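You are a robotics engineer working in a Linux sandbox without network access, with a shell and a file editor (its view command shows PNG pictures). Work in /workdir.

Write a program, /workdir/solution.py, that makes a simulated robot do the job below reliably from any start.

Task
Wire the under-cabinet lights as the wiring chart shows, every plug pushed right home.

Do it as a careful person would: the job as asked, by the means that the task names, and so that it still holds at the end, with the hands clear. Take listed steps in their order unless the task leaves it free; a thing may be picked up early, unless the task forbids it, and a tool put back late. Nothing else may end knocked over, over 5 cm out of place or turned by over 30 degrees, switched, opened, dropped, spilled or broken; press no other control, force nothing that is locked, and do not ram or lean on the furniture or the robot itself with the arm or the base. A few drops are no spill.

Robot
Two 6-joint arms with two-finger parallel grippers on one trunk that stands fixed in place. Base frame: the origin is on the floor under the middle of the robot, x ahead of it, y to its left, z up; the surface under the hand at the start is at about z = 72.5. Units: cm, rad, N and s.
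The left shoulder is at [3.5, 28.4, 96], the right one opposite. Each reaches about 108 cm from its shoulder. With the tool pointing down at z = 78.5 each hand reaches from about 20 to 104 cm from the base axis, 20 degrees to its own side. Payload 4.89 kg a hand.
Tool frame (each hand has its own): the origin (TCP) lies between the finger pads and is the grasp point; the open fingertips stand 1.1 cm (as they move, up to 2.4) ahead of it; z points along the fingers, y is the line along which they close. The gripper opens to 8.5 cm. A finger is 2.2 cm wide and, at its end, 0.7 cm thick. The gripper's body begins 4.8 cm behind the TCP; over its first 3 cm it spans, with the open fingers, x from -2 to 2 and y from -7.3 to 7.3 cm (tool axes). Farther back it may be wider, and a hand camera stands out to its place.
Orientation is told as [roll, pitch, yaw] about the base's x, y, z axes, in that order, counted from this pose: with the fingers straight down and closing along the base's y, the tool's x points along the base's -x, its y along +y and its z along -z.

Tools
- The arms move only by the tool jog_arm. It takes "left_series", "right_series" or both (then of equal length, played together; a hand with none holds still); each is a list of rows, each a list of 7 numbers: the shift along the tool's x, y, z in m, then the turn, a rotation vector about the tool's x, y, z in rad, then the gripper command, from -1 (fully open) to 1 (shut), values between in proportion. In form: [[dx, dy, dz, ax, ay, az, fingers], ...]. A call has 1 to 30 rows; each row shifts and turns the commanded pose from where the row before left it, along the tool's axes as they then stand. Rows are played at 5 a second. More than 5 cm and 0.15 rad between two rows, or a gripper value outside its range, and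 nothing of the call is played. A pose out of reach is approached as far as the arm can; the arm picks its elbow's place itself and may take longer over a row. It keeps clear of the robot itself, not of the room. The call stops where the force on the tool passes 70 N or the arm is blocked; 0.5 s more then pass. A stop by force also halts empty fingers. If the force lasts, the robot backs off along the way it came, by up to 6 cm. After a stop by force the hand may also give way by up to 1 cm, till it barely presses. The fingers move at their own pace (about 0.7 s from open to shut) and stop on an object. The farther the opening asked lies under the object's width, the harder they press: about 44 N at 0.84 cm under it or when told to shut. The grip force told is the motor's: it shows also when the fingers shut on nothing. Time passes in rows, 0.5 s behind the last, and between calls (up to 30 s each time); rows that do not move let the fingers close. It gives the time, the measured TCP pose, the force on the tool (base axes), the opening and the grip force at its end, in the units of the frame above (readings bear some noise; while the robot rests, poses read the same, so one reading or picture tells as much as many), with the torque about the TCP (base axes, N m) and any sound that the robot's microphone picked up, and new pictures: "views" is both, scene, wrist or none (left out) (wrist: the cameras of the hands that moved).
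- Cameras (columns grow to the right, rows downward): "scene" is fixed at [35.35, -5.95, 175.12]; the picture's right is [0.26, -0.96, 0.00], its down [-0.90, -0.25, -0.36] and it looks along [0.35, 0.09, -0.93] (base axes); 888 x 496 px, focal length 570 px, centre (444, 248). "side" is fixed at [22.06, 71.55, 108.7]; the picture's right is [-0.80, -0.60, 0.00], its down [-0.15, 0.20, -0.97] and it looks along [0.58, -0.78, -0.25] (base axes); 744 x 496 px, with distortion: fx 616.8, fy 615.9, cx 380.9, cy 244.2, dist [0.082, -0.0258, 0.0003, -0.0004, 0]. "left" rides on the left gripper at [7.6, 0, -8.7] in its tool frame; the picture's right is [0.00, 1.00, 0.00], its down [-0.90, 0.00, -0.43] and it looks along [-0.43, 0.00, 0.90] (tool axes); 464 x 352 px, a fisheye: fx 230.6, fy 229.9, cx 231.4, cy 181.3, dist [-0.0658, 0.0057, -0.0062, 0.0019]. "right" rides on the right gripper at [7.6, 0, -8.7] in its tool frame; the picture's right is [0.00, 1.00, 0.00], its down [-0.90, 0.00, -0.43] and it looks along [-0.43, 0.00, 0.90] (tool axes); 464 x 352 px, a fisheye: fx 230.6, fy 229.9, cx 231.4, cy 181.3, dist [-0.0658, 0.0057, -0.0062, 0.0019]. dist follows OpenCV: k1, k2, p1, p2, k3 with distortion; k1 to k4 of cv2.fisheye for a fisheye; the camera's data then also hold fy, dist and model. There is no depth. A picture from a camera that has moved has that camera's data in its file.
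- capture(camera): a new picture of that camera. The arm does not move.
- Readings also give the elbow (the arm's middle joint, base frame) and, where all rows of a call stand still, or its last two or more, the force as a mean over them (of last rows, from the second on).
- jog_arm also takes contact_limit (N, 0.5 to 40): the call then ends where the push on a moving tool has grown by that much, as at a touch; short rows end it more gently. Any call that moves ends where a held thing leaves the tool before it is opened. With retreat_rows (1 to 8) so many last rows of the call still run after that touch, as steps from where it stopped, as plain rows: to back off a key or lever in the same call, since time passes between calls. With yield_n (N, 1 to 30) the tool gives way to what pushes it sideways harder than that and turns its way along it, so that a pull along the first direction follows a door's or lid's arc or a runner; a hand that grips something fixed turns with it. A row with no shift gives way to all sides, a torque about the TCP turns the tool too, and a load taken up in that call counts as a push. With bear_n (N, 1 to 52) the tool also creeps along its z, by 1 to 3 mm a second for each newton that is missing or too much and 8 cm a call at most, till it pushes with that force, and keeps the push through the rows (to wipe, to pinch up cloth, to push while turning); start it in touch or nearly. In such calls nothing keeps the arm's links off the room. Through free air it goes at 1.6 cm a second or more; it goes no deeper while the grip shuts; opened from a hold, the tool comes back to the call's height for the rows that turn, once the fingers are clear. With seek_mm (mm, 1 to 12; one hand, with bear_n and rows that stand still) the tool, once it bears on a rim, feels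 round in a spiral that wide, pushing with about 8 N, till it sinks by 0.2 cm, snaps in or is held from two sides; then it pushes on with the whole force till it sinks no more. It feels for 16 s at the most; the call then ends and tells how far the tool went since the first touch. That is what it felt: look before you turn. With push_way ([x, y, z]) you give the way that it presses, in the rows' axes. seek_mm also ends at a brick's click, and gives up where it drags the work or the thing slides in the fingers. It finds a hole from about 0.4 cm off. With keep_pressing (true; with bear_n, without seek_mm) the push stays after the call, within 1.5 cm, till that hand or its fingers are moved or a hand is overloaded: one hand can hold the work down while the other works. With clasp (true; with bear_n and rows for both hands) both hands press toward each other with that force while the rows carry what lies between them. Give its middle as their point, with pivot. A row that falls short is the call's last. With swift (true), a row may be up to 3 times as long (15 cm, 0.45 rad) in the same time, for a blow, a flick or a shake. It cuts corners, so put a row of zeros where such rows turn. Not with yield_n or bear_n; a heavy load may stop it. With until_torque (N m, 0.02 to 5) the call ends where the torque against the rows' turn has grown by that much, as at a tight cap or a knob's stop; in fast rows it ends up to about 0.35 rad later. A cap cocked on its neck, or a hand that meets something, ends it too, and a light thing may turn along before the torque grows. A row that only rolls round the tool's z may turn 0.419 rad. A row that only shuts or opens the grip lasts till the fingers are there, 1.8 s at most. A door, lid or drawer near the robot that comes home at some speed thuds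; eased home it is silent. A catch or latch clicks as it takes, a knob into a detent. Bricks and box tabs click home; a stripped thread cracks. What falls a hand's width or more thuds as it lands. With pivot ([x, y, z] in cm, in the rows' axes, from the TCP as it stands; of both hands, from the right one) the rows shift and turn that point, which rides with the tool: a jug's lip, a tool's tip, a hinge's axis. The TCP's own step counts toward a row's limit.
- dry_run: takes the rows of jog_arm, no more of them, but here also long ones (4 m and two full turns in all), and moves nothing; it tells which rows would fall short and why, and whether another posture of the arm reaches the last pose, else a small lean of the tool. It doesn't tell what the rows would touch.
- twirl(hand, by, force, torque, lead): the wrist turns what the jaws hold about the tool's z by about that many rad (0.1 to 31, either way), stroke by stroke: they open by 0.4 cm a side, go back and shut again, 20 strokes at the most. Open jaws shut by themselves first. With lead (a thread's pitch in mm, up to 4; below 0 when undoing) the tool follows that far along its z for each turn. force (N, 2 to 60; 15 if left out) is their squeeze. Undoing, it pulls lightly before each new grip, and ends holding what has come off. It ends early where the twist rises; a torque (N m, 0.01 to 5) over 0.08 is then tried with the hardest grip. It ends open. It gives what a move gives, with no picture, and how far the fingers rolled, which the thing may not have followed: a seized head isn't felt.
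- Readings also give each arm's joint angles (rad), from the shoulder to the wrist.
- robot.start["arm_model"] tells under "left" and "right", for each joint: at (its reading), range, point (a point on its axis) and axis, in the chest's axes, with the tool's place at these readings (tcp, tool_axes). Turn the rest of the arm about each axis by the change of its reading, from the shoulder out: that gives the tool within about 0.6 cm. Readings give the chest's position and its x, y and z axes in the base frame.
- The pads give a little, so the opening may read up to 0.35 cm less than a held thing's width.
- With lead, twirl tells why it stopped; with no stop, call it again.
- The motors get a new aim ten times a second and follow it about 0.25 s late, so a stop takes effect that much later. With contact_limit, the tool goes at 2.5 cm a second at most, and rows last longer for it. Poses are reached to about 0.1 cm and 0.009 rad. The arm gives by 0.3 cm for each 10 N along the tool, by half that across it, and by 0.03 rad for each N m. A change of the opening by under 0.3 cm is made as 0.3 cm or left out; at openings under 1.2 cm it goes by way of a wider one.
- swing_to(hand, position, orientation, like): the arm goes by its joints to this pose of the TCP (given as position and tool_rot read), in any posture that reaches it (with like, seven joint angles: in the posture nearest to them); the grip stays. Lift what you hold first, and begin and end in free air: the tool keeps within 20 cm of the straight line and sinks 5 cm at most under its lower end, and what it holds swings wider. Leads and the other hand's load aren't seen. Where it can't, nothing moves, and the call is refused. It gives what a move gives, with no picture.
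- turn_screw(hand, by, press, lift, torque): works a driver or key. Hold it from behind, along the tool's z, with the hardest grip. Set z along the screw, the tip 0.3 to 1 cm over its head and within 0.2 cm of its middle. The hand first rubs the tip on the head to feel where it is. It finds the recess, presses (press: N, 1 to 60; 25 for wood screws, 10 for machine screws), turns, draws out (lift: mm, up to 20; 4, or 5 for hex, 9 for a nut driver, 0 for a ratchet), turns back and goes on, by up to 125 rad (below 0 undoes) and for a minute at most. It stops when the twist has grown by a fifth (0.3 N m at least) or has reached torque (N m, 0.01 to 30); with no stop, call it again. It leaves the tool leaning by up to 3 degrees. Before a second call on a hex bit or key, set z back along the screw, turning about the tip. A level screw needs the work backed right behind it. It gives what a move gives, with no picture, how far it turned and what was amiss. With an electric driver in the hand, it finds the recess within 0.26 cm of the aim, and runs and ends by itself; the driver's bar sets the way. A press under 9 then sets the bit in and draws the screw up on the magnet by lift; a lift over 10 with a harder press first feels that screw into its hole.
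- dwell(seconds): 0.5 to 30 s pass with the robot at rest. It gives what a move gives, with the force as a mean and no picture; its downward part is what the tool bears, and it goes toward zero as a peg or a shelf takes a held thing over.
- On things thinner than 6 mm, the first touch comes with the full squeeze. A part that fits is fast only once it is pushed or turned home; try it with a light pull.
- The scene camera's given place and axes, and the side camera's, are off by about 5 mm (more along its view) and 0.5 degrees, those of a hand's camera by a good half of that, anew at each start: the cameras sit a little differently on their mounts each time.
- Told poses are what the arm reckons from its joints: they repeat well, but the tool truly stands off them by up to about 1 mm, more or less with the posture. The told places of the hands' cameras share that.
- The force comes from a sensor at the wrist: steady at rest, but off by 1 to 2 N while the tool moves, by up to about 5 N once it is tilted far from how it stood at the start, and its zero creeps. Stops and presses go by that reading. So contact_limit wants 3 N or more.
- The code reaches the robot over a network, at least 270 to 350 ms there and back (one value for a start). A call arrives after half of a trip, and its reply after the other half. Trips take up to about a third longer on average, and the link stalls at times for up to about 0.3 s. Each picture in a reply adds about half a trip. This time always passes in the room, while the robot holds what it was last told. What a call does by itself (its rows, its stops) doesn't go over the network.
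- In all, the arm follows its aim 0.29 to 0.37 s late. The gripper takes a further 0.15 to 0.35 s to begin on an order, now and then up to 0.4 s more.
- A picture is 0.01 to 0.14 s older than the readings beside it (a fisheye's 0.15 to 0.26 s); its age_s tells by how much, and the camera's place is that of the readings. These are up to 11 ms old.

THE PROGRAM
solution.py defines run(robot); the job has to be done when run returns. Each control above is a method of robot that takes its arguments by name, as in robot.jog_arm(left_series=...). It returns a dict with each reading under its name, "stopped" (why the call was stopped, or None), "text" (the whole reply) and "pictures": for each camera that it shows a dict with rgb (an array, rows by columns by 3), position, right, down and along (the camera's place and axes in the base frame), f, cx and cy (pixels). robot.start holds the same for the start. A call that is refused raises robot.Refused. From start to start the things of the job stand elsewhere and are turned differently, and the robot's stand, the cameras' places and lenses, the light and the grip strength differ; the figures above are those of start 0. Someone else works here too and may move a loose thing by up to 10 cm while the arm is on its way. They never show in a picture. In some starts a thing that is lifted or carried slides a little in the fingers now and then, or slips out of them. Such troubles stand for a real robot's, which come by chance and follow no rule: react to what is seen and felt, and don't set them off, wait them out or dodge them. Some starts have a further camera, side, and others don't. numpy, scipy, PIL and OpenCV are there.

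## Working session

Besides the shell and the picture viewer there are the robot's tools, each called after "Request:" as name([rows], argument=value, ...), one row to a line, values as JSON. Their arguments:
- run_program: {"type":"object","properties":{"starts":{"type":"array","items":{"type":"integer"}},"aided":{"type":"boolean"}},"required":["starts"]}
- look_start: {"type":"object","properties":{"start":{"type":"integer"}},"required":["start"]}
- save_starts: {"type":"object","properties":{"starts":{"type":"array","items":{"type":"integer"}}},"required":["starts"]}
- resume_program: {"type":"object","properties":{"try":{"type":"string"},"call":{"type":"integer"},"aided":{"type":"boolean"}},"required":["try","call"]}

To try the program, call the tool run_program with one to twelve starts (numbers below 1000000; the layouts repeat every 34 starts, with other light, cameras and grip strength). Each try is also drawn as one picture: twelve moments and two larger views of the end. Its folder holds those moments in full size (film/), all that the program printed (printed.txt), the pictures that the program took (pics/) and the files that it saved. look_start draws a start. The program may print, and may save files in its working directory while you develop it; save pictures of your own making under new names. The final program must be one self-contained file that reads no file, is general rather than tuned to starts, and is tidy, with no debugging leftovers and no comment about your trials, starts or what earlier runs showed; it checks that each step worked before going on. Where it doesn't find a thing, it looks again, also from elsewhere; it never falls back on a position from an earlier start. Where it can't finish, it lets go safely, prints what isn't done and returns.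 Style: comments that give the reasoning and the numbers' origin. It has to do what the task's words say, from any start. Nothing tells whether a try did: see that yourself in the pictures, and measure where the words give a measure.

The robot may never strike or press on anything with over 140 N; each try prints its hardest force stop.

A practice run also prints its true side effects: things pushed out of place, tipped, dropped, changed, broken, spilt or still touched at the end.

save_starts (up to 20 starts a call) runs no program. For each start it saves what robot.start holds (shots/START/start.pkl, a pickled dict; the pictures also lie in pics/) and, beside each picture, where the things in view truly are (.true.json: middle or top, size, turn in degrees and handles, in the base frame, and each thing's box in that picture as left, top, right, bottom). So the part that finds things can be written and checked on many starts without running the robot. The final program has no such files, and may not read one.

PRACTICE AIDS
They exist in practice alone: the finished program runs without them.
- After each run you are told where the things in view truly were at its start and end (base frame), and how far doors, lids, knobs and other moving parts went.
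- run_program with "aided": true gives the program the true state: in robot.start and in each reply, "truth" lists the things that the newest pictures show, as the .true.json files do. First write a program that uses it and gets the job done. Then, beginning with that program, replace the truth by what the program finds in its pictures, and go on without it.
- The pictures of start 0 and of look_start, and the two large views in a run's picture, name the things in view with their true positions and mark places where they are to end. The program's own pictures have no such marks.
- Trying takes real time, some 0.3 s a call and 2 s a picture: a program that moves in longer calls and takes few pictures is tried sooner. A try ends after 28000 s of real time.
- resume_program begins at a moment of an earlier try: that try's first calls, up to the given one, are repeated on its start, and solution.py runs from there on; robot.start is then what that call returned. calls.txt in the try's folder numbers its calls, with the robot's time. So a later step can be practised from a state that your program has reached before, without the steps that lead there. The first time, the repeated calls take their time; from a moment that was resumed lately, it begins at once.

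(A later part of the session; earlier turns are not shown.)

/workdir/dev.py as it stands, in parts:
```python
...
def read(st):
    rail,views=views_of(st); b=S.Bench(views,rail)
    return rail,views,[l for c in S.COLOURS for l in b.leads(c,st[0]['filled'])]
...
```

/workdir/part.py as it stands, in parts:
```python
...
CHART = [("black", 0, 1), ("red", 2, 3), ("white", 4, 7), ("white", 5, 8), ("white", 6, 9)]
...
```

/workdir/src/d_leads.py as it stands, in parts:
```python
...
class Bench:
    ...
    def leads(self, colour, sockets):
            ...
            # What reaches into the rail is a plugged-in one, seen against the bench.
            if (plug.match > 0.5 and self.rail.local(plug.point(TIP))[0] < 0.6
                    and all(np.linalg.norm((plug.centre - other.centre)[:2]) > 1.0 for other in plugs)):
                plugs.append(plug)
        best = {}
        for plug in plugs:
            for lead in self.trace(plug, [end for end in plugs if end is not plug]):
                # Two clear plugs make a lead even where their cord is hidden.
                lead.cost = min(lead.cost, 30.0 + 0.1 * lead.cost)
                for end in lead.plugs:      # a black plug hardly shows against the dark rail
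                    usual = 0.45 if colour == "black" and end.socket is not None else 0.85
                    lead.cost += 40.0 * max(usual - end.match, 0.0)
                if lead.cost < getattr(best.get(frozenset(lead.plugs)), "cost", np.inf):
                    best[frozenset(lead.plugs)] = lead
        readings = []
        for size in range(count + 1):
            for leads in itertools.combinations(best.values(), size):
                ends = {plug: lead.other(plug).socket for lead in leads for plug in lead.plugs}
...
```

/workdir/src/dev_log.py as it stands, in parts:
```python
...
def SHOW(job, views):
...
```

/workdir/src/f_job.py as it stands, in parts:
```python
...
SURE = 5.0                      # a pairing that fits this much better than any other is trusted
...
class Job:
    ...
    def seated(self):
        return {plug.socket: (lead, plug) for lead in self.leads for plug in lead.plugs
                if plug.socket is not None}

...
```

```bash
cd /workdir; cat src/f_job.py
```

```text
# ------------------------------------------------------------------------------------------------
# The job
# ------------------------------------------------------------------------------------------------

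SURE = 5.0                      # a pairing that fits this much better than any other is trusted


class Setback(Exception):
    """A step has failed; a new look at the bench will show how to go on."""


@dataclass
class Move:
    lead: Lead
    plug: Plug
    socket: int
    grasp: Grasp
    cost: float


class Job:
    # TCP heights over the bench. At HOVER the fingertips clear the housings (5.3 high) and the
    # plugged-in cords; from TRAVEL up the whole hand clears the dimmer's knob.
    HOVER, TRAVEL = 8.6, 13.0

    # Calibration stations: left hand's y, right hand's y, x, yaw, pitch, by the rail. Leaning
    # and turned, so that the holes show above the fingers and the mount's errors come apart.
    STATIONS = [(5, -34, 0.0, 0.0, -0.3), (9, -28, -1.5, 0.5, -0.6), (4, -34, -1.5, -0.5, -0.6),
                (22, -12, -1.5, 0.0, -0.6)]

    # Lookouts: left hand's x, y and right hand's x, y. They zigzag, so that the height of a
    # cord shows whichever way it runs. The first two pairs mostly do.
    LOOKOUTS = [(-18, 18, -18, -24), (-8, 2, -8, -36), (-17, -4, -15, -42), (-7, 24, -7, -16)]

    def __init__(self, robot):
        self.arms = Arms(robot)
        self.rail, self.rails, self.mounts = None, {}, {}
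        self.leads = []
        self.filled, self.snapped = set(), set()    # sockets: left with a plug in, heard to snap
        self.pressed = []                           # sockets pressed on since their plug went in
        self.trouble = []                           # places where a grasp has failed
        self.drift = {hand: 0.0 for hand in HANDS}  # how far left of the aim holes were felt

    # ---- looking ----

    def travel(self, goals, **options):
        stopped = self.arms.move(goals, **options)
        if stopped:
            raise Setback(f"a move through free air was stopped: {stopped}")
        for hand in goals:      # unloaded, a hand stands where it is told to: no error builds up
            self.arms.aim[hand] = self.arms.measured(hand)

    def view(self, hand):
        return View(self.arms.picture(hand), self.mounts[hand]).sort_colours(self.rail)

    def locate_rail(self):
        views = []
        for x, y in ((78, 22), (72, 34), (80, 16)):
            self.travel({hand: [pose([x, y * SIDE[hand], BENCH_Z + 25.5], 0.0, -0.3)]
                         for hand in HANDS}, settle=1)
            views += [View(self.arms.picture(hand), np.zeros(6)) for hand in HANDS]
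            self.rail, likeness = find_rail(views)
            if likeness > 0.55:
                return
        raise GiveUp("the rail was not found")

    def calibrate(self):
        """Fits the rail for each hand by itself, which takes in that arm's own small errors."""
        sightings = {hand: [] for hand in HANDS}
        for back in (0.0, 1.5, -1.0):
            for *ys, x, yaw, pitch in self.STATIONS:
                self.travel({hand: [pose(self.rail.point(x - back, y + back, 10.0),
                                         self.rail.yaw + yaw, pitch)]
                             for hand, y in zip(HANDS, ys)}, settle=2)
                for hand in HANDS:
                    view = View(self.arms.picture(hand), np.zeros(6))
                    sightings[hand].append((view.picture, find_holes(view, self.rail, 1.5)))
            if min(sum(len(holes) for _, holes in seen) for seen in sightings.values()) < 8:
                continue
            fits = {hand: fit_rail(sightings[hand], self.rail) for hand in HANDS}
            left, right = (fits[hand][0] for hand in HANDS)
            LOG('calib', [(f[0].origin.round(2), round(f[0].yaw, 4), f[1].round(3), len(f[2]), f[2].max().round(2)) for f in fits.values()])
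            if (np.linalg.norm(left.origin - right.origin) < 0.6
                    and all(np.median(misses) < 0.5 for _, _, misses in fits.values())):
                self.rail = Rail((left.origin + right.origin) / 2, (left.yaw + right.yaw) / 2)
                for hand in HANDS:
                    self.rails[hand], self.mounts[hand], _ = fits[hand]
                return
        raise GiveUp("the sockets could not be measured")

    def survey(self):
        """Finds the leads, from more places if any is missing or in doubt."""
        views = []
        for taken, lookout in enumerate(self.LOOKOUTS, 1):
            places = self.rail.point(lookout[::2], lookout[1::2], 23.0)
            self.travel({hand: [pose(place, self.rail.yaw, 0.1)]
                         for hand, place in zip(HANDS, places)}, settle=1)
            views += [self.view(hand) for hand in HANDS]
            if taken % 2:
                continue
            bench = Bench(views, self.rail)
            self.leads = [lead for colour in COLOURS for lead in bench.leads(colour, self.filled)]
            SHOW(self, views)
            if len(self.leads) == len(CHART) and all(
                    plug.sureness > SURE and (lead.cost < 25.0 or plug.socket is not None)
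                    for lead in self.leads for plug in lead.plugs):
                return

    # ---- planning ----

    def seated(self):
        return {plug.socket: (lead, plug) for lead in self.leads for plug in lead.plugs
                if plug.socket is not None}

    def grasp_on(self, target, lead, moved=None, **options):
        """Plans a grasp on a lead's plug or cord, or on the place that its plug is moved to."""
        plugs = [plug for other in self.leads for plug in other.plugs
                 if plug is not target and plug is not moved]
        cords = [other.cord for other in self.leads if other is not lead]
        return plan_grasp(target, [] if moved else [lead.cord], cords, plugs, self.rail, **options)

    def grip_pose(self, hand, plug, height=FINGER_REACH):
        """The upright hand at a plug, with the yaw counted the way that its wrist can turn."""
        place = np.r_[plug.point(GRIP_AT)[:2], BENCH_Z + height]
        poses = [pose(place, wrap(plug.yaw) + turns * 2 * np.pi) for turns in (0, -1, 1)]
        return max(poses, key=lambda candidate: self.arms.spare_reach(hand, candidate))

    def home_plug(self, hand, index):
        rail = self.rails[hand]
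        centre = rail.socket(index) - FRONT * heading(rail.yaw)
        return Plug(SOCKET_COLOUR[index], centre + self.drift[hand] * heading(rail.yaw + np.pi / 2),
                    rail.yaw, socket=index)

    def hand_for(self, *things):
        """The hand that best reaches all these plugs and sockets, or None."""
        def spare(hand):
            plugs = [thing if isinstance(thing, Plug) else self.home_plug(hand, thing)
                     for thing in things]
            return min(self.arms.spare_reach(hand, self.grip_pose(hand, plug, self.HOVER))
                       for plug in plugs)

        hand = max(HANDS, key=spare)
        return hand if spare(hand) > 0.5 else None

    def troubles_at(self, plug):
        return sum(np.linalg.norm((place - plug.centre)[:2]) < 1.5 for place in self.trouble)

    def next_move(self):
        """The easiest plug to put in next, or None."""
        taken = self.seated()
        options = [(lead, lead.other(plug), MATE[index], 0.0) for index, (lead, plug) in taken.items()
                   if lead.other(plug).socket is None and MATE[index] not in taken]
        for colour in COLOURS:
            # The leftmost lead goes to the leftmost pair of sockets: the least dragging.
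            fresh = sorted((lead for lead in self.leads if lead.colour == colour
                            and all(plug.socket is None for plug in lead.plugs)),
                           key=lambda lead: -sum(plug.centre[1] for plug in lead.plugs))
            free = [(a, b) for name, a, b in CHART if name == colour and not {a, b} & set(taken)]
            for lead, sockets in zip(fresh, free):
                options += [(lead, plug, index, 2.0)
                            for plug, index in zip(lead.left_and_right(), sockets)]
        moves = []
        for lead, plug, index, cost in options:
            grasp = self.grasp_on(plug, lead)
            cost += grasp.cost + 5.0 * self.troubles_at(plug) + 0.1 * lead.cost
            cost += 0.05 * np.linalg.norm(plug.centre - self.rail.socket(index))
            cost += 0.0 if self.hand_for(plug, index) else 3.0 if self.hand_for(plug) else 12.0
            cost += 3.0 * max(SURE - plug.sureness, 0.0)
            # Plugs that this cord is going to hang over had better be put in first.
            arc = hanging_cord(self.rail, plug.colour, index, MATE[index])
            cost += sum(3.0 * (np.linalg.norm((arc - end.centre)[:, :2], axis=1).min() < 3.0)
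                        for other in self.leads if other is not lead
                        for end in other.plugs if end.socket is None)
            moves.append(Move(lead, plug, index, grasp, cost))
        return min(moves, key=lambda move: move.cost, default=None)

    def miswired(self):
        """A plugged-in plug that has to come out again, or None."""
        taken = self.seated()
        for index, (lead, plug) in sorted(taken.items(), reverse=True):
            mate = lead.other(plug).socket
            if mate not in (None, MATE[index]) or taken.get(MATE[index], (lead,))[0] is not lead:
                return lead, plug
        return None

    def free_spot(self, hand, lead, plug, index, near):
        """A clear place to lay a plug down, from where it can go to its socket with one hand."""
        anchor = lead.other(plug)
        spots = []
        for x, y in itertools.product(np.arange(-19.0, -6.0, 2.0), np.arange(-46.0, 30.0, 2.0)):
            spot = Plug(plug.colour, self.rail.point(x, y, PLUG_RADIUS), self.rail.yaw)
            span = np.linalg.norm(spot.point(TAIL) - anchor.point(TAIL))
            if (self.arms.spare_reach(hand, self.grip_pose(hand, spot, self.HOVER)) > 0.5
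                    and (anchor.socket is None or span < 0.8 * CORD_LENGTH[plug.colour])):
                cost = 0.15 * np.linalg.norm(spot.centre - near)
                spots.append((cost + (0.0 if self.hand_for(spot, index) else 20.0), spot))
        spots = sorted(spots, key=lambda entry: entry[0])[:40]
        return min(spots, key=lambda entry: entry[0]
                   + self.grasp_on(entry[1], lead, moved=plug, reach=0).cost)[1]

    # ---- handling ----

    def at_height(self, hand, height):
        raised = self.arms.aim[hand].copy()
        raised[2] = BENCH_Z + height
        return raised

    def hover(self, hand, plug):
        """Brings a hand over a plug and the other one out of its way."""
        other = HANDS[hand == "left"]
        parked = pose([55.0, 48.0 * SIDE[other], BENCH_Z + 28.0])
        self.travel({hand: [self.grip_pose(hand, plug, self.TRAVEL)], other: [parked]})
        self.travel({hand: [self.grip_pose(hand, plug, self.HOVER)]}, settle=1)

    def look_closely(self, hand, plug):
        """The plug as seen from just above it; someone may have moved it since the survey."""
        lying = plug.centre[2] < BENCH_Z + PLUG_RADIUS + 0.6
        centre = np.r_[plug.centre[:2], BENCH_Z + PLUG_RADIUS if lying else plug.centre[2]]
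        seen = fit_plug([self.view(hand)], Plug(plug.colour, centre, plug.yaw),
                        stiffness=(0.3, 0.3, 100.0, 0.5, 100.0))     # one view tells no height
        LOG('close', seen.centre.round(2), round(seen.yaw, 2), 'moved', (seen.centre - plug.centre).round(2), 'match %.2f' % seen.match, TRUTH(seen))
        if (seen.match < min(0.65, plug.match - 0.1) or abs(wrap(seen.yaw - plug.yaw)) > 0.3
                or np.linalg.norm((seen.centre - plug.centre)[:2]) > 0.9):
            self.trouble.append(plug.centre)
            raise Setback("the plug is not where it was")
        return seen

    def lower_to_bench(self, hand, goal):
        """Comes down till the fingertips touch. Returns the TCP's height there."""
        arms = self.arms
        if not arms.go(hand, shifted(goal, up(0.45)), step=0.5, contact_limit=4):
            arms.go(hand, shifted(arms.trimmed(hand, goal), up(-0.35)), step=0.1, contact_limit=3)
        return arms.measured(hand)[2]

    def take(self, hand, target, grasp, widths):
        """From hovering, grips a plug or cord on the bench. Returns the TCP's height."""
        arms = self.arms
        goal = self.grip_pose(hand, target)
        entry = shifted(goal, grasp.entry * heading(target.yaw)
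                        + grasp.aside * heading(target.yaw + np.pi / 2))
        self.travel({hand: [shifted(entry, up(self.HOVER - FINGER_REACH - 0.5))]})
        height = self.lower_to_bench(hand, entry)
        LOG('touch %.2f' % height)
        self.trouble.append(target.centre)
        if height > goal[2] + 0.25:
            raise Setback("a finger came down on something")
        goal[2] = entry[2] = height + 0.07                  # just clear of the bench
        goal = arms.trimmed(hand, goal)
        if grasp.entry or grasp.aside:
            arms.go(hand, arms.trimmed(hand, entry), goal, step=0.4, contact_limit=8)
        else:
            arms.go(hand, goal)
        width = arms.grip(hand, 0.0)
        LOG('grip %.2f' % width, arms.measured(hand).round(2), arms.force(hand), arms.reading[hand + '_grasp_force'], TRUTH(target))
        if not widths[0] < width < widths[1]:
            raise Setback("the fingers did not close on it alone")
        self.trouble.pop()
        return arms.measured(hand)[2]

    def carry(self, hand, *poses, step=0.5, limit=8):
        """Moves a held plug, stopping if its cord snags."""
        stopped = self.arms.go(hand, *poses, step=step, contact_limit=limit)
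        if self.arms.opening(hand) < PLUG_WIDTHS[0] - 0.3:
            raise Setback("the plug slipped out")
        if stopped:
            raise Setback(f"the cord is caught: {stopped}")

    def pick_up(self, hand, plug, grasp):
        """Returns the TCP's height at which the held plug would lie on the bench."""
        self.hover(hand, plug)
        plug = self.look_closely(hand, plug)
        height = self.take(hand, plug, grasp, PLUG_WIDTHS)
        if grasp.exit:
            self.carry(hand, shifted(self.arms.aim[hand], up(0.1) + grasp.exit * heading(plug.yaw)))
        self.carry(hand, self.at_height(hand, self.HOVER))
        return height

    def lay_down(self, hand, spot):
        self.carry(hand, self.at_height(hand, self.HOVER), self.grip_pose(hand, spot, self.HOVER))
        self.lower_to_bench(hand, self.grip_pose(hand, spot))
        self.let_go(hand)

    def let_go(self, hand):
        """Takes the load off the arm, opens and rises straight up."""
        arms = self.arms
        arms.go(hand, arms.measured(hand))
        arms.grip(hand, OPEN)
        arms.go(hand, self.at_height(hand, max(self.TRAVEL, arms.aim[hand][2] - BENCH_Z)), step=2.5)

    def insert(self, hand, index, lying_height):
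        """Pushes the held plug into a socket. Returns False if it found no way in."""
        arms = self.arms
        home = self.grip_pose(hand, self.home_plug(hand, index))
        home[2] = lying_height + SOCKET_HEIGHT - PLUG_RADIUS - 0.02
        ahead, left = heading(home[5]), heading(home[5] + np.pi / 2)
        before = shifted(home, -(TIP - FRONT + 0.45) * ahead)
        above = shifted(before, up(BENCH_Z + self.HOVER - home[2]) - 0.6 * ahead)
        self.carry(hand, above, shifted(before, -0.6 * ahead), before)
        arms.sounds.clear()
        for sideways, upward in self.SEARCH:
            offset = sideways * left + up(upward)
            arms.go(hand, shifted(before, offset), step=0.4, settle=1)
            arms.go(hand, arms.trimmed(hand, shifted(before, offset)), settle=1)
            PEEK(self, hand, index, sideways, upward)
            start = arms.aim[hand]
            # The arm gives 0.035 for each newton, so aiming 1.0 too deep pushes with 28 N.
            deep = shifted(start, (TIP - FRONT + 0.45 + 1.0) * ahead)
            stopped = arms.go(hand, deep, step=0.15, contact_limit=18)
            short = (home - arms.measured(hand))[:3] @ ahead
            LOG('poke', (sideways, upward), 'short %.2f' % short, 'off', (arms.measured(hand) - home)[1:].round(2), arms.force(hand), bool(stopped), arms.heard('snap'), TRUTH(self.home_plug(hand, index)))
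            if not arms.heard("snap") and short < 0.78:
                arms.go(hand, deep, step=0.2, settle=1)
                short = (home - arms.measured(hand))[:3] @ ahead
                LOG('push', 'short %.2f' % short, arms.force(hand), arms.heard('snap'), TRUTH(self.home_plug(hand, index)))
            if arms.heard("snap") or short < 0.62:
                self.drift[hand] += 0.5 * sideways
                self.filled.add(index)
                self.snapped.discard(index)
                self.pressed = [other for other in self.pressed if other != index]
                if arms.heard("snap"):
                    self.snapped.add(index)
                self.let_go(hand)
                return True
            arms.go(hand, start, step=0.4)
            if arms.opening(hand) < PLUG_WIDTHS[0] - 0.3:
                raise Setback("the plug slipped out")
        arms.go(hand, shifted(before, -0.6 * ahead))
        return False

    # The holes' mouths take a plug about 0.12 off. Offsets to try, sideways and upward.
    SEARCH = [(0.0, 0.0), (0.17, 0.0), (-0.17, 0.0), (0.0, 0.17), (0.0, -0.17), (0.17, 0.22),
              (-0.17, 0.22), (0.0, 0.36), (0.32, 0.0), (-0.32, 0.0)]

    def press_home(self, index):
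        """Pushes on a plug's shoulder from behind, which takes more force than friction does."""
        arms, hand = self.arms, self.hand_for(index)
        home = self.home_plug(hand, index)
        behind = Plug(home.colour, home.point(-2.75), home.yaw)
        self.hover(hand, behind)
        low = self.grip_pose(hand, behind, SOCKET_HEIGHT + FINGER_REACH - 0.9)
        arms.go(hand, low, step=0.5, contact_limit=5)
        width = arms.grip(hand, 0.0)
        arms.sounds.clear()
        arms.go(hand, shifted(low, 2.4 * heading(home.yaw)), step=0.2, contact_limit=40)
        LOG('press', width, (arms.measured(hand) - low).round(2), arms.force(hand), arms.heard('snap'))
        if arms.heard("snap"):
            self.snapped.add(index)
        self.pressed.append(index)
        self.let_go(hand)

    def unplug(self, lead, plug):
        arms, hand = self.arms, self.hand_for(plug.socket)
        home = self.home_plug(hand, plug.socket)
        self.hover(hand, home)
        low = self.grip_pose(hand, home, SOCKET_HEIGHT + FINGER_REACH - 0.9)
        arms.go(hand, low, step=0.5, contact_limit=5)
        arms.grip(hand, 0.0)
        self.snapped.discard(plug.socket)
        self.carry(hand, shifted(low, -2.2 * heading(home.yaw)), step=0.15, limit=40)
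        self.lay_down(hand, self.free_spot(hand, lead, plug, plug.socket, plug.centre))

    def draw_out(self, lead, plug):
        """Frees a plug that can't be gripped where it lies, by drawing on its cord."""
        cord = lead.cord if plug is lead.plugs[0] else lead.cord[::-1]

        def on_cord(at, turn=0.0):
            toward = cord[max(at - 2, 0)] - cord[at + 2]
            yaw = wrap(np.arctan2(toward[1], toward[0]) + turn)
            return Plug(plug.colour, cord[at] - GRIP_AT * heading(yaw), yaw)

        holds = []
        for at, turn in itertools.product(range(2, len(cord) * 2 // 3), (0.0, np.pi)):
            hold = on_cord(at, turn)
            if self.hand_for(hold) and self.rail.local(hold.centre)[0] > -23.0:
                grasp = self.grasp_on(hold, lead, reach=0)
                cost = grasp.cost + 0.2 * at + 0.3 * abs(hold.yaw) + 5.0 * self.troubles_at(hold)
                holds.append((cost, hold, grasp, -on_cord(at).axis))
        if not holds:
            raise GiveUp(f"a {plug.colour} plug lies out of reach")
        _, hold, grasp, away = min(holds, key=lambda entry: entry[0])
        # The plug follows the way that its cord lies; draw it as far as the first clear place.
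        steps = min(range(2, 12), key=lambda at: 0.4 * at + 20.0 * (self.rail.local(cord[at])[0] < -21)
                    + self.grasp_on(on_cord(at), lead, moved=plug, reach=0).cost)
        length = np.linalg.norm(cord[steps] - plug.centre) + 0.5
        hand = self.hand_for(hold)
        LOG('DRAW', hold.centre.round(1), round(hold.yaw, 2), grasp, 'by %.1f' % length)
        self.hover(hand, hold)
        self.take(hand, hold, grasp, (0.05, 0.6))
        self.arms.go(hand, shifted(self.arms.aim[hand], length * away + up(0.2)), step=0.5,
                     contact_limit=6)
        self.let_go(hand)

    def carry_out(self, move):
        plug = move.plug
        hand = self.hand_for(plug, move.socket) or self.hand_for(plug)
        LOG('MOVE', plug.colour, plug.centre.round(1), round(plug.yaw, 2), '->', move.socket, hand, move.grasp, 'cost %.1f' % move.cost)
        if hand is None or move.grasp.cost + 4.0 * self.troubles_at(plug) > 7.5:
            return self.draw_out(move.lead, plug)
        height = self.pick_up(hand, plug, move.grasp)
        if self.hand_for(plug, move.socket) and self.insert(hand, move.socket, height):
            if move.socket not in self.snapped:
                self.press_home(move.socket)
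            return
        near = self.rail.socket(move.socket) - 10.0 * heading(self.rail.yaw)
        self.lay_down(hand, self.free_spot(hand, move.lead, plug, move.socket, near))

    def recover(self):
        """After a setback: sets down what a hand still holds, and gets both clear."""
        for hand in HANDS:
            if self.arms.gap[hand] < OPEN and self.arms.opening(hand) > 0.2:
                low = self.at_height(hand, FINGER_REACH)
                if self.arms.aim[hand][2] > low[2] + 0.5:
                    self.lower_to_bench(hand, low)
            self.let_go(hand)

    def not_done(self):
        taken = self.seated()
        return [f"{colour} lead from {SOCKET_NAMES[a]} to {SOCKET_NAMES[b]}" for colour, a, b in CHART
                if not ({a, b} <= self.snapped and a in taken and b in taken
                        and taken[a][0] is taken[b][0])]

    def work(self):
        self.locate_rail()
        self.calibrate()
        for _ in range(24):
            try:
                self.survey()
                if not self.not_done():
                    return
                move, wrong = self.next_move(), self.miswired()
                unsure = min(set(self.seated()) - self.snapped, default=None)
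                if unsure is not None and self.pressed.count(unsure) < 2:
                    self.press_home(unsure)
                elif unsure is not None:
                    self.unplug(*self.seated()[unsure])
                elif move:
                    self.carry_out(move)
                elif wrong:
                    self.unplug(*wrong)
                else:
                    raise GiveUp("not all leads were found")
            except Setback as setback:
                print("Setback:", setback)
                LOG("SETBACK", setback)
                self.recover()
        raise GiveUp("too many tries")


def run(robot):
    job = Job(robot)
    try:
        job.work()
        print("All five leads are plugged in as the chart shows.")
    except (GiveUp, Setback, robot.Refused) as reason:
        job.recover()
        print(f"Stopped: {reason}. Not done: {'; '.join(job.not_done())}.")
```

```bash
cd /workdir; python - <<'E'
import re
p='src/d_leads.py'; s=open(p).read()
s=s.replace("""                lead.cost = min(lead.cost, 30.0 + 0.1 * lead.cost)
""","""                lead.cost = min(lead.cost, 30.0 + 15.0 * lead.cost / (lead.cost + 100.0))
""")
open(p,'w').write(s)
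p='src/f_job.py'; s=open(p).read()
s=s.replace("""            SHOW(self, views)
            if len(self.leads) == len(CHART) and all(
                    plug.sureness > SURE and (lead.cost < 25.0 or plug.socket is not None)
                    for lead in self.leads for plug in lead.plugs):
                return
""","""            SHOW(self, views)
            if len(self.leads) == len(CHART) and all(
                    plug.sureness > SURE and (lead.cost < 25.0 or plug.socket is not None)
                    for lead in self.leads for plug in lead.plugs):
                break
        if len(self.leads) == len(CHART):       # a plug that never snapped may have fallen out
            self.filled &= self.snapped | set(self.seated())
""")
open(p,'w').write(s)
E
./build.sh; cat t4.py; cat dev.py; cat sheet.py; cat v3.py; python t4.py 010_start2 0 8 10 42 52 66 2>&1 | tail -30
```

```text
from dev import *
L=log(sys.argv[1]); ST=states(L)
for i in map(int,sys.argv[2:]):
    t=time.time(); rail,views,leads=read(ST[i]); t1=time.time()
    j=fakejob(L,rail,leads); m=j.next_move()
    print(i,'%.1f+%.1fs'%(t1-t,time.time()-t1),desc(leads,rail))
    if m: print('   ',m.plug.colour,m.plug.centre.round(1),m.socket,m.grasp,round(m.cost,1))
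import pickle,sys,time
from tools import *
import part as S
def log(run): return pickle.load(open(f'/workdir/runs/{run}/log.pkl','rb'))
def pics(L): return [(i,k['camera'],list(r['pictures'].values())[0],r.get('truth')) for i,(n,k,r) in enumerate(L) if n=='capture']
def calib(P,n=10):
    rail,sc=S.find_rail([S.View(p,np.zeros(6)) for _,_,p,_ in P[:2]])
    R={};E={}
    for h in S.HANDS:
        R[h],E[h],m=S.fit_rail([(p,S.find_holes(S.View(p,np.zeros(6)),rail,1.5)) for _,hh,p,_ in P[2:n] if hh==h],rail)
    return S.Rail((R['left'].origin+R['right'].origin)/2,(R['left'].yaw+R['right'].yaw)/2),E
def tplugs(t):
    t=t['things'] if isinstance(t,dict) else t
    return [(x['name'].split()[0],np.array(x['centre']),np.radians(x['yaw']+90)) for x in t if 'plug' in x['name']]
def plan(views,rail,z=0.65,k=10,box=(-42,4,-54,38)):
    X,Y=np.meshgrid(np.arange(box[1],box[0],-1/k),np.arange(box[3],box[2],-1/k),indexing='ij'); g=rail.point(X,Y,z)
    tot=0;W=1e-30
    for v in views:
        c,s=v.warp(g); w=s/np.linalg.norm(g-v.position,axis=2)**16; tot=tot+c*w[...,None]; W=W+w*1e0
    im=np.ascontiguousarray(np.clip(tot/W[...,None],0,255).astype(np.uint8))
    def px(p):
        q=rail.local(p); return np.stack([(box[3]-q[...,1])*k,(box[1]-q[...,0])*k],-1).round().astype(np.int32)
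    return im,px
COL=[(0,0,255),(0,200,0),(255,0,255),(0,200,255),(255,128,0)]
def draw(im,px,leads):
    for i,l in enumerate(leads):
        for p in px(l.cord): cv2.circle(im,tuple(int(c) for c in p),1,COL[i%5],-1)
        for p in l.plugs:
            cv2.arrowedLine(im,tuple(int(c) for c in px(p.point(-1.25))),tuple(int(c) for c in px(p.point(2.25))),COL[i%5],1,tipLength=0.2)
    return im
def states(L):
    out=[]
    for i,(n,k,r) in enumerate(L):
        if n=='state':
            caps=[(kk['camera'],list(rr['pictures'].values())[0],rr.get('truth')) for nn,kk,rr in L[:i] if nn=='capture'][-r['views']:]
            out.append((r,caps))
    return out
def views_of(st):
    r,caps=st; rail=S.Rail(*r['rail'])
    return rail,[S.View(p,r['mounts'][h]).sort_colours(rail) for h,p,_ in caps]
def read(st):
    rail,views=views_of(st); b=S.Bench(views,rail)
    return rail,views,[l for c in S.COLOURS for l in b.leads(c,st[0]['filled'])]
def desc(leads,rail): return ' '.join('%s%.0f[%s]'%(l.colour[0],l.cost,' '.join(('%.2f'%p.match)[1:]+('' if p.socket is None else '@%d%+.1f'%(p.socket,rail.local(p.centre)[0]+S.FRONT))+('' if p.sureness>20 else '?%.0f'%p.sureness) for p in l.plugs)) for l in leads)
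class FakeRobot:
    def __init__(s,L): s.start=L[0][2]
def fakejob(L,rail,leads):
    j=S.Job(FakeRobot(L)); j.rail=rail; j.rails={h:rail for h in S.HANDS}; j.leads=leads; return j
import sys,glob
from tools import *
run=sys.argv[1]; idx=[int(a) for a in sys.argv[2:]]
fs=sorted(glob.glob(f'runs/{run}/plan*.png'))
if idx: fs=[fs[i] for i in idx]
save('a.png',grid([np.array(Image.open(f)) for f in fs],2 if len(fs)<=8 else 3))
from dev import *
L=log(sys.argv[1]); idx=[int(a) for a in sys.argv[2:]]
ims=[]
for i in idx:
    while L[i][0]!='capture': i-=1
    p=list(L[i][2]['pictures'].values())[0]
    ims.append(lab(cv2.resize(p['rgb'][130:300,150:315],None,fx=2.8,fy=2.8,interpolation=cv2.INTER_CUBIC),i))
save('a.png',grid(ims,4))
0 5.6+0.1s b5[.92 .94] r7[.98 .97] w5[.96 .96] w4[.94 .94] w7[.94 .93]
    black [77.7 23.2 73.1] 0 Grasp(entry=0, aside=0.0, exit=0, cost=np.float64(0.0)) 5.9
8 5.7+0.0s b43[.60@0-0.4?14 .56@1-0.3?14] r7[.97 .95@3+0.0] w7[.93 .93] w4[.94 .93] w12[.75 .96]
    red [68.4 17.5 73.2] 2 Grasp(entry=0, aside=0.0, exit=0, cost=np.float64(0.0)) 4.5
10 5.9+0.0s b43[.58@0-0.5?15 .46@1-0.4?15] r8[.96@2-0.0 .95@3-0.1] w4[.95 .92] w6[.96 .84] w5[.94 .94]
    white [ 71.4 -10.2  73.2] 7 Grasp(entry=0, aside=0.0, exit=0, cost=np.float64(0.0)) 6.4
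42 5.9+0.0s b41[.47@1-0.2?15 .57@0-0.3?15] r8[.96@3+0.2?7 .96?7] w5[.96 .90] w4[.94 .94] w5[.94 .96]
    white [ 71.4 -10.1  73.2] 7 Grasp(entry=0, aside=0.0, exit=0, cost=np.float64(0.0)) 6.4
52 5.2+0.0s b44[.58@0-0.3?12 .48@1-0.2?12] r7[.95@3+0.1?5 .96?5] w5[.94@8-0.1 .95@5-0.0] w5[.96@6+0.0 .91@9+0.0] w5[.91@7-0.1 .92]
    white [72.3 -0.5 73.2] 4 Grasp(entry=-2, aside=0.0, exit=-4.0, cost=np.float64(2.1)) 3.1
66 5.2+0.0s b50[.55@0-0.4?8 .28@1-0.5?8] r6[.96@3+0.0 .95@2-0.0] w5[.92@4-0.1 .91@7-0.2] w5[.95@5+0.0 .93@8-0.1] w4[.92@9-0.2 .94@6-0.0]
```

Request:
run_program(starts=[4], aided=true)

```text
start 4: the program ran to its end; ended at 1107 s after 521 calls; force stops 0; side effects: none; picture: runs/011_start4/film.png
truly, at the start (base frame, cm): black lead middle [70.0, 24.6, 72.8]; black plug middle [77.7, 30.2, 73.1], turned -72.0 degrees; black plug middle [79.0, 25.0, 73.2], turned -67.0 degrees; red lead middle [74.1, 22.7, 72.9]; red plug middle [83.3, 19.7, 73.1], turned -127.0 degrees; red plug middle [79.7, 14.9, 73.1], turned -125.0 degrees; white lead middle [68.3, -9.6, 72.8]; white plug middle [79.6, -6.0, 73.1], turned -98.0 degrees; white plug middle [78.3, -15.9, 73.1], turned -99.0 degrees; white lead middle [72.9, -14.2, 72.7]; white plug middle [84.0, -10.0, 73.1], turned -94.0 degrees; white plug middle [83.2, -20.0, 73.1], turned -94.0 degrees; white lead middle [70.9, -36.6, 72.7]; white plug middle [81.1, -30.6, 73.1], turned -84.0 degrees; white plug middle [82.1, -40.5, 73.1], turned -84.0 degrees
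truly, at the end (base frame, cm): black lead middle [77.7, 18.5, 73.9]; black plug middle [86.7, 24.0, 75.7], turned -89.0 degrees; black plug middle [85.3, 16.1, 73.4], turned -69.0 degrees; red lead middle [78.0, 10.3, 74.4]; red plug middle [86.7, 12.5, 75.7], turned -91.0 degrees; red plug middle [86.7, 5.3, 75.7], turned -90.0 degrees; white lead middle [76.6, -7.9, 73.9]; white plug middle [86.7, 1.1, 75.7], turned -90.0 degrees; white plug middle [86.7, -16.5, 75.7], turned -90.0 degrees; white lead middle [78.2, -15.9, 74.1]; white plug middle [86.7, -2.5, 75.7], turned -90.0 degrees; white plug middle [86.7, -26.0, 75.7], turned -90.0 degrees; white lead middle [79.2, -20.2, 74.6]; white plug middle [86.7, -6.2, 75.7], turned -90.0 degrees; white plug middle [86.6, -35.5, 75.7], turned -91.0 degrees; wiring chart middle [115.4, -3.4, 85.8], turned -97.0 degrees
Setback: the plug is not where it was
Setback: a finger came down on something
Setback: the plug slipped out
Setback: the plug slipped out
Setback: the plug slipped out
Setback: the plug slipped out
Setback: the plug slipped out
Setback: the plug slipped out
Setback: the plug slipped out
Setback: the plug slipped out
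Setback: the plug slipped out
Stopped: too many tries. Not done: black lead from DRIVER OUT to DIMMER IN.
real 1091 s, cpu 172 s, surveys 29
```

```bash
cd /workdir; cut -c1-230 runs/011_start4/trace.txt
```

```text
   16 c15 calib [(array([87.98,  5.4 , 72.54]), (-0.002), array([ 0.013,  0.293, -0.226, -0.003, -0.   , -0.001]), 14, (0.41)), (array([87.99,  5.25, 72.53]), (0.0005), array([-0.547,  0.137, -0.031, -0.002,  0.003, -0.002]), 12, 
   23 c21 survey 0 4 margin 38.3 b9[.75 .94] r9[.96 .96] w5[.95 .95] w5[.94 .95] w4[.95 .96]
   23 c22 MOVE white [ 78.3 -16.   73.2] -0.15 -> 7 right Grasp(entry=0, aside=0.0, exit=0, cost=(0.0)) cost 3.0
   36 c25 close [ 78.4  -15.99  73.15] -0.16 moved [ 0.06  0.   -0.05] match 0.95 err(0.11 -0.07 0.05 a-0 tilt 90)
   43 c28 touch 74.90
   46 c30 grip 1.24 [ 78.13 -15.95  75.    -0.01  -0.    -0.17] [ 0.4 -0.3 -1. ] 34.3 err(0.10 0.03 0.05 a1 tilt 90)
   61 c35 poke (0.0, 0.0) short 0.06 off [0.02 0.02 0.   0.01 0.  ] [ 2.7 -0.3 -0.9] True False err(0.20 -0.05 0.08 a0 tilt 89)
   64 c36 push short -0.30 [-22.3  -2.2   2.8] True err(-0.00 -0.05 0.08 a0 tilt 90)
   75 c45 survey 1 4 margin 9.7 b8[.76 .96] r9[.96 .97] w5[.93@7-0.1 .94] w6[.94 .93] w4[.96 .94]
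   75 c46 MOVE white [79.8 -5.9 73.2] -0.04 -> 4 left Grasp(entry=0, aside=0.0, exit=0, cost=(0.0)) cost 1.1
   87 c49 close [79.89 -5.8  73.15] -0.05 moved [ 0.13  0.14 -0.05] match 0.96 err(0.19 0.11 0.05 a1 tilt 90)
   94 c52 touch 74.90
   98 c54 grip 1.24 [79.6  -5.77 75.   -0.01 -0.   -0.05] [0.1 0.  0. ] 34.5 err(0.19 0.11 0.05 a0 tilt 90)
  114 c59 poke (0.0, 0.0) short -0.29 off [-0.06 -0.02  0.    0.    0.  ] [-0.7 -2.4  0. ] True True err(-0.03 0.10 0.09 a-0 tilt 90)
  127 c68 survey 2 4 margin 38.6 b8[.77 .96] r9[.96 .97] w5[.93@7-0.0 .94@4+0.0] w5[.96 .95] w4[.96 .95]
  127 c69 MOVE white [ 82.2 -40.6  73.4] 0.07 -> 9 right Grasp(entry=0, aside=0.0, exit=0, cost=(0.0)) cost 2.8
  139 c72 close [ 82.23 -40.57  73.15] 0.09 moved [ 0.01  0.05 -0.29] match 0.96 err(0.12 -0.09 0.05 a-1 tilt 90)
  146 c75 touch 74.90
  149 c77 grip 1.24 [ 81.94 -40.59  75.     0.01   0.     0.09] [ 0.1 -0.6 -1.5] 35.5 err(0.13 0.01 0.05 a0 tilt 90)
  164 c82 poke (0.0, 0.0) short 0.03 off [ 0.02 -0.04 -0.    0.    0.  ] [ 6.5  0.3 -2.9] True True err(0.11 -0.05 0.08 a0 tilt 90)
  177 c91 survey 3 4 margin 30.3 b8[.77 .96] r9[.97 .95] w5[.94 .94@9-0.3] w5[.93@7-0.1 .92@4-0.0] w5[.95 .95]
  177 c92 MOVE white [ 81.3 -30.6  73.4] 0.05 -> 6 right Grasp(entry=0, aside=0.0, exit=0, cost=(0.0)) cost 1.8
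  189 c95 close [ 81.23 -30.51  73.15] 0.05 moved [-0.04  0.05 -0.25] match 0.96 err(0.03 -0.01 0.05 a1 tilt 90)
  196 c98 touch 74.89
  200 c100 grip 1.24 [ 80.96 -30.52  74.98   0.     0.     0.05] [ 0.3 -0.7 -0.3] 34.8 err(0.03 -0.01 0.05 a-0 tilt 90)
  224 c106 poke (0.0, 0.0) short 0.03 off [ 0.03  0.    0.   -0.   -0.  ] [ 6.4  1.5 -2.6] True False err(0.09 -0.05 0.08 a0 tilt 90)
  226 c107 push short -0.16 [-20.5  -1.9   3.2] True err(-0.01 -0.05 0.08 a0 tilt 89)
  238 c116 survey 4 4 margin 24.5 b8[.78 .95] r9[.97 .97] w4[.93@6+0.1 .94@9-0.2] w5[.93@7-0.1 .94@4+0.0] w6[.94 .91]
  238 c117 MOVE white [ 83.2 -20.1  73.3] -0.09 -> 8 right Grasp(entry=0, aside=0.0, exit=0, cost=(0.0)) cost 3.0
  251 c120 close [ 83.35 -20.05  73.15] -0.07 moved [ 0.17  0.07 -0.17] match 0.96 err(0.15 -0.04 0.05 a-0 tilt 90)
  258 c123 touch 74.90
  261 c125 grip 1.24 [ 82.99 -20.01  75.    -0.    -0.    -0.07] [ 0.6  0.4 -1.4] 34.7 err(0.15 -0.04 0.05 a-0 tilt 90)
  276 c130 poke (0.0, 0.0) short 0.33 off [ 0.03  0.02 -0.01  0.    0.01] [-0.7 -0.1 -2. ] True False err(0.40 -0.05 0.08 a0 tilt 89)
  279 c131 push short -0.33 [-25.3  -1.6   3.2] True err(0.00 -0.05 0.08 a0 tilt 90)
  291 c140 survey 5 4 margin 38.4 b8[.78 .95] r9[.96 .97] w5[.92@4+0.1 .92@7-0.0] w5[.93@9-0.1 .94@6+0.1] w6[.91 .94@8-0.1]
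  291 c141 MOVE white [ 84.3 -10.   73.1] 0.15 -> 5 right Grasp(entry=0, aside=0.0, exit=0, cost=(0.0)) cost 1.0
  304 c144 close [84.37 -9.99 73.15] 0.14 moved [ 0.03 -0.    0.02] match 0.97 err(0.27 -0.03 0.05 a0 tilt 90)
  311 c147 touch 74.91
  314 c149 grip 1.24 [ 84.04 -10.02  74.98  -0.01   0.     0.14] [ 0.1 -0.9 -0.7] 34.9 err(0.17 -0.02 0.05 a0 tilt 90)
  330 c154 poke (0.0, 0.0) short 0.17 off [ 0.03  0.01 -0.    0.01 -0.  ] [ 0.3 -0.1 -1.2] True False err(0.39 -0.05 0.08 a0 tilt 89)
  333 c155 push short -0.36 [-25.5  -4.3   3.6] True err(-0.01 -0.05 0.08 a0 tilt 90)
  344 c164 survey 6 4 margin 21.9 b9[.74 .93] r9[.97 .97] w5[.91@7-0.0 .93@4+0.0] w7[.97@8+0.1 .95@5+0.1] w4[.95@6+0.0 .93@9-0.1]
  344 c165 MOVE red [83.3 19.8 73.1] -0.6 -> 2 left Grasp(entry=0, aside=0.0, exit=0, cost=(0.0)) cost 3.3
  356 c168 close [83.46 19.73 73.15] -0.63 moved [ 0.2  -0.06  0.01] match 0.99 err(0.12 0.12 0.05 a1 tilt 90)
  364 c171 touch 74.90
  368 c173 grip 1.24 [83.22 19.89 74.98  0.   -0.   -0.63] [0.2 0.8 0. ] 34.2 err(0.17 0.04 0.05 a0 tilt 90)
  384 c178 poke (0.0, 0.0) short -0.24 off [-0.03  0.04 -0.    0.01 -0.  ] [-1.1  0.4 -0.8] True True err(-0.01 0.10 0.09 a-0 tilt 89)
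  395 c187 survey 7 4 margin 34.9 b5[.87 .92] r9[.98 .96@2+0.1] w5[.92@7+0.0 .93@4+0.0] w7[.95@8-0.1 .96@5+0.0] w5[.95@6+0.0 .93@9+0.0]
  395 c188 MOVE black [77.9 30.1 73. ] 0.46 -> 0 left Grasp(entry=0, aside=0.0, exit=0, cost=(0.0)) cost 3.1
  405 c191 close [77.81 30.25 73.15] 0.5 moved [-0.1   0.13  0.13] match 0.94 err(0.17 0.08 0.05 a2 tilt 90)
  412 c194 touch 74.90
  416 c196 grip 1.24 [77.53 30.11 75.    0.   -0.    0.5 ] [-0.1  0.6  0.1] 34.8 err(0.17 0.08 0.05 a1 tilt 90)
  432 c201 poke (0.0, 0.0) short -0.01 off [-0.06 -0.01 -0.    0.   -0.  ] [ 6.2 -0.2 -2.2] True False err(0.12 0.10 0.09 a-0 tilt 90)
  434 c202 push short -0.20 [-19.4   1.2   3. ] True err(0.02 0.10 0.09 a-0 tilt 89)
  446 c211 survey 8 4 margin 11.9 b39[.71@0-0.6 .77] r10[.95 .96@2+0.0] w5[.93@4-0.1 .93@7-0.1] w7[.94@8-0.0 .97@5+0.0] w5[.91@9-0.0 .93@6+0.1]
  458 c218 survey 9 8 margin 12.5 b40[.71@0-0.4 .75] r11[.96 .97@2+0.1] w5[.94@4-0.0 .94@7+0.0] w6[.93@8-0.1 .96@5+0.0] w4[.93@9-0.0 .94@6+0.1]
  458 c219 MOVE red [81.5 10.3 73.1] -0.48 -> 3 left Grasp(entry=0, aside=-0.35, exit=0, cost=(0.35)) cost 1.8
  472 c222 close [81.73 10.36 73.15] -0.48 moved [0.21 0.02 0.02] match 0.98 err(0.09 0.11 0.05 a-0 tilt 90)
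  479 c225 touch 74.89
  482 c227 grip 1.24 [81.44 10.52 75.01  0.    0.   -0.47] [-0.2  0.6  0. ] 34.1 err(-0.00 0.06 0.05 a-0 tilt 90)
  498 c232 poke (0.0, 0.0) short -0.12 off [-0.05 -0.04  0.    0.    0.  ] [-0.5  0.1 -1.1] True True err(-0.02 0.10 0.09 a-0 tilt 90)
  510 c241 survey 10 4 margin 3.2 b49[.60@0-0.4 .74] r9[.96@2+0.0 .96@3+0.1] w6[.91@7-0.0 .93@4-0.0] w7[.94@8+0.0 .95@5+0.0] w5[.93@6+0.1 .93@9-0.1]
  523 c248 survey 11 8 margin 11.2 b44[.61@0-0.3 .68] r11[.95@3+0.1 .97@2+0.1] w5[.92@4+0.0 .93@7+0.0] w7[.93@8-0.0 .93@5+0.0] w4[.96@9-0.1 .92@6+0.1]
  523 c249 MOVE black [75.1 15.6 72.8] -2.7 -> 1 left Grasp(entry=-5, aside=-0.35, exit=-5.5, cost=(4.757189688036888)) cost 9.8
  537 c252 close [74.96 15.69 73.15] -2.77 moved [-0.09  0.13  0.35] match 0.56 err(10.27 4.66 0.05 a-38 tilt 90)
  537 c252 SETBACK the plug is not where it was
  554 c264 survey 12 4 margin 8.7 b43[.62@0-0.4 .72] r9[.96@3+0.0 .95@2+0.1] w5[.92@7-0.1 .94@4-0.0] w7[.94@8-0.1 .94@5+0.0] w4[.92@6+0.1 .92@9-0.1]
  566 c271 survey 13 8 margin 6.0 b45[.65@0-0.3 .69] r11[.97@2+0.1 .95@3+0.1] w5[.94@4+0.0 .92@7-0.0] w7[.93@8-0.1 .94@5+0.0] w4[.91@6+0.0 .93@9-0.1]
  566 c272 MOVE black [77.2 16.2 72.8] 0.28 -> 1 left Grasp(entry=4, aside=0.0, exit=4, cost=(3.2)) cost 8.2
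  580 c275 close [77.23 16.22 73.15] 0.29 moved [-0.01  0.    0.3 ] match 0.69 err(-7.50 -5.68 0.05 a-43 tilt 90)
  586 c278 touch 75.24
  586 c278 SETBACK a finger came down on something
  601 c290 survey 14 4 margin 4.9 b45[.59@0-0.4 .69] r10[.96@2+0.1 .96@3+0.0] w5[.93@7+0.0 .93@4+0.1] w6[.95@8-0.1 .95@5+0.0] w4[.92@9-0.0 .95@6+0.0]
  613 c297 survey 15 8 margin 4.0 b44[.59@0-0.3 .69] r11[.97@2+0.1 .95@3+0.1] w5[.94@4+0.1 .92@7+0.0] w7[.93@8-0.1 .95@5+0.0] w4[.92@9-0.0 .93@6-0.0]
  613 c298 MOVE black [77.2 16.2 72.8] 0.28 -> 1 left Grasp(entry=4, aside=0.35, exit=4, cost=(3.55)) cost 16.5
  613 c298 DRAW [72.6 17.  73.2] -1.4 Grasp(entry=0, aside=0.0, exit=-1.0, cost=(0.0)) by 5.3
  632 c303 touch 74.91
  636 c305 grip 0.29 [72.56 17.27 74.99 -0.   -0.   -1.4 ] [ 0.8  1.  -0.2] 34.3 err(1.41 -11.93 0.03 a57 tilt 85)
  651 c315 survey 16 4 margin 22.3 b10[.72 .69@0-0.5] r8[.96@2+0.0 .95@3+0.0] w5[.94@4-0.0 .94@7-0.0] w7[.94@8-0.0 .96@5+0.0] w4[.93@9-0.1 .91@6+0.1]
  651 c316 MOVE black [82.9 15.  73.6] 0.11 -> 1 left Grasp(entry=1, aside=0.35, exit=1, cost=(22.527325541988432)) cost 23.8
  651 c316 DRAW [72.9 16.1 73.5] -0.67 Grasp(entry=0, aside=0.0, exit=-1.5, cost=(0.0)) by 4.1
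  668 c321 touch 74.90
  672 c323 grip 0.29 [72.71 16.35 74.99  0.    0.   -0.66] [-0.3  1.1 -0.6] 34.6 err(-8.54 -5.13 0.24 a-46 tilt 81)
  685 c333 survey 17 4 margin 3.0 b48[.72@0-0.5 .76] r11[.95@2+0.1 .96@3+0.0] w5[.91@7-0.1 .93@4+0.1] w7[.94@8+0.0 .94@5+0.1] w4[.94@6+0.1 .92@9-0.1]
  696 c340 survey 18 8 margin 17.6 b11[.71 .71@0-0.4] r12[.95@3+0.1 .96@2+0.1] w5[.93@7-0.1 .94@4+0.1] w6[.94@8-0.1 .93@5+0.0] w4[.94@9-0.1 .92@6+0.1]
  696 c341 MOVE black [79.7 15.6 73. ] 0.04 -> 1 left Grasp(entry=3, aside=0.35, exit=3, cost=(3.25)) cost 4.8
  710 c344 close [79.52 15.78 73.15] 0.1 moved [-0.13  0.17  0.13] match 0.65 err(-0.07 0.09 0.05 a-0 tilt 89)
  717 c347 touch 74.88
  722 c349 grip 1.20 [79.35 15.77 74.94  0.    0.    0.1 ] [ 0.6  1.1 -0.8] 35.0 err(1.43 0.04 -0.15 a-1 tilt 83)
  738 c355 poke (0.0, 0.0) short -0.52 off [-0.04 -0.04 -0.    0.    0.  ] [-17.1   1.7   2.7] False False err(1.00 0.11 -0.11 a-1 tilt 83)
  740 c356 push short -0.52 [-17.    1.4   2.8] False err(1.00 0.11 -0.11 a-1 tilt 83)
  756 c364 press 0.0 [ 2.46 -0.07  0.1   0.    0.    0.  ] [-0.4  1.5 -0.8] False
  767 c373 survey 19 4 margin 22.3 b24[.71@0-0.4 .17@1-0.0] r9[.96@3+0.1 .96@2+0.0] w5[.93@4-0.1 .92@7-0.1] w6[.95@8+0.0 .96@5+0.0] w4[.92@9-0.2 .92@6+0.1]
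  787 c379 press 0.0 [ 2.37  0.02  0.02  0.   -0.    0.  ] [-0.3  1.1 -0.6] False
  798 c388 survey 20 4 margin 22.4 b23[.72@0-0.5 .16@1-0.0] r8[.96@3+0.1 .96@2+0.1] w5[.91@7-0.1 .94@4+0.0] w7[.96@8+0.0 .93@5+0.1] w4[.92@9-0.0 .94@6+0.1]
  816 c394 SETBACK the plug slipped out
  832 c406 survey 21 4 margin 12.0 b23[.70@0-0.5 .15@1-0.0] r9[.96@2+0.1 .96@3+0.1] w5[.92@7-0.1 .94@4-0.0] w6[.95@8-0.1 .95@5-0.0] w5[.92@9+0.0 .93@6+0.1]
  850 c412 SETBACK the plug slipped out
  865 c424 survey 22 4 margin 22.5 b22[.72@0-0.4 .19@1-0.0] r9[.97@2-0.0 .96@3+0.1] w5[.95@4-0.1 .94@7-0.1] w6[.94@8-0.1 .95@5+0.0] w4[.94@9-0.0 .93@6+0.1]
  884 c430 SETBACK the plug slipped out
  899 c442 survey 23 4 margin 21.0 b22[.70@0-0.5 .19@1-0.2] r8[.96@2+0.1 .96@3+0.0] w5[.95@4+0.0 .90@7-0.1] w7[.95@8+0.1 .95@5+0.0] w4[.93@9-0.1 .94@6+0.0]
  917 c448 SETBACK the plug slipped out
  932 c460 survey 24 4 margin 21.7 b21[.73@0-0.5 .19@1-0.1] r8[.96@3+0.1 .96@2+0.1] w5[.93@4-0.0 .91@7-0.1] w7[.96@8+0.1 .95@5+0.0] w4[.94@9-0.1 .95@6+0.1]
  952 c466 SETBACK the plug slipped out
  968 c478 survey 25 4 margin 23.6 b20[.71@0-0.5 .24@1-0.2] r8[.95@2+0.1 .96@3+0.0] w6[.94@7-0.0 .94@4+0.0] w7[.94@8-0.1 .95@5+0.0] w4[.92@9-0.0 .93@6+0.1]
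  986 c484 SETBACK the plug slipped out
 1002 c496 survey 26 4 margin 22.1 b23[.72@0-0.5 .18@1-0.1] r9[.96@2+0.1 .96@3+0.1] w6[.93@4+0.0 .90@7-0.1] w7[.94@8+0.1 .94@5+0.0] w4[.91@9-0.1 .93@6+0.1]
 1020 c502 SETBACK the plug slipped out
 1035 c514 survey 27 4 margin 22.4 b22[.72@0-0.5 .19@1-0.1] r9[.96@3+0.0 .96@2-0.0] w5[.93@7-0.0 .94@4-0.1] w7[.95@8-0.0 .95@5+0.0] w5[.87@6+0.2 .93@9+0.0]
 1054 c520 SETBACK the plug slipped out
 1069 c532 survey 28 4 margin 21.7 b21[.71@0-0.4 .20@1-0.1] r9[.96@3+0.1 .96@2+0.0] w5[.94@4-0.0 .91@7-0.1] w7[.96@8+0.1 .94@5+0.1] w4[.94@6+0.1 .92@9-0.0]
 1088 c538 SETBACK the plug slipped out
```

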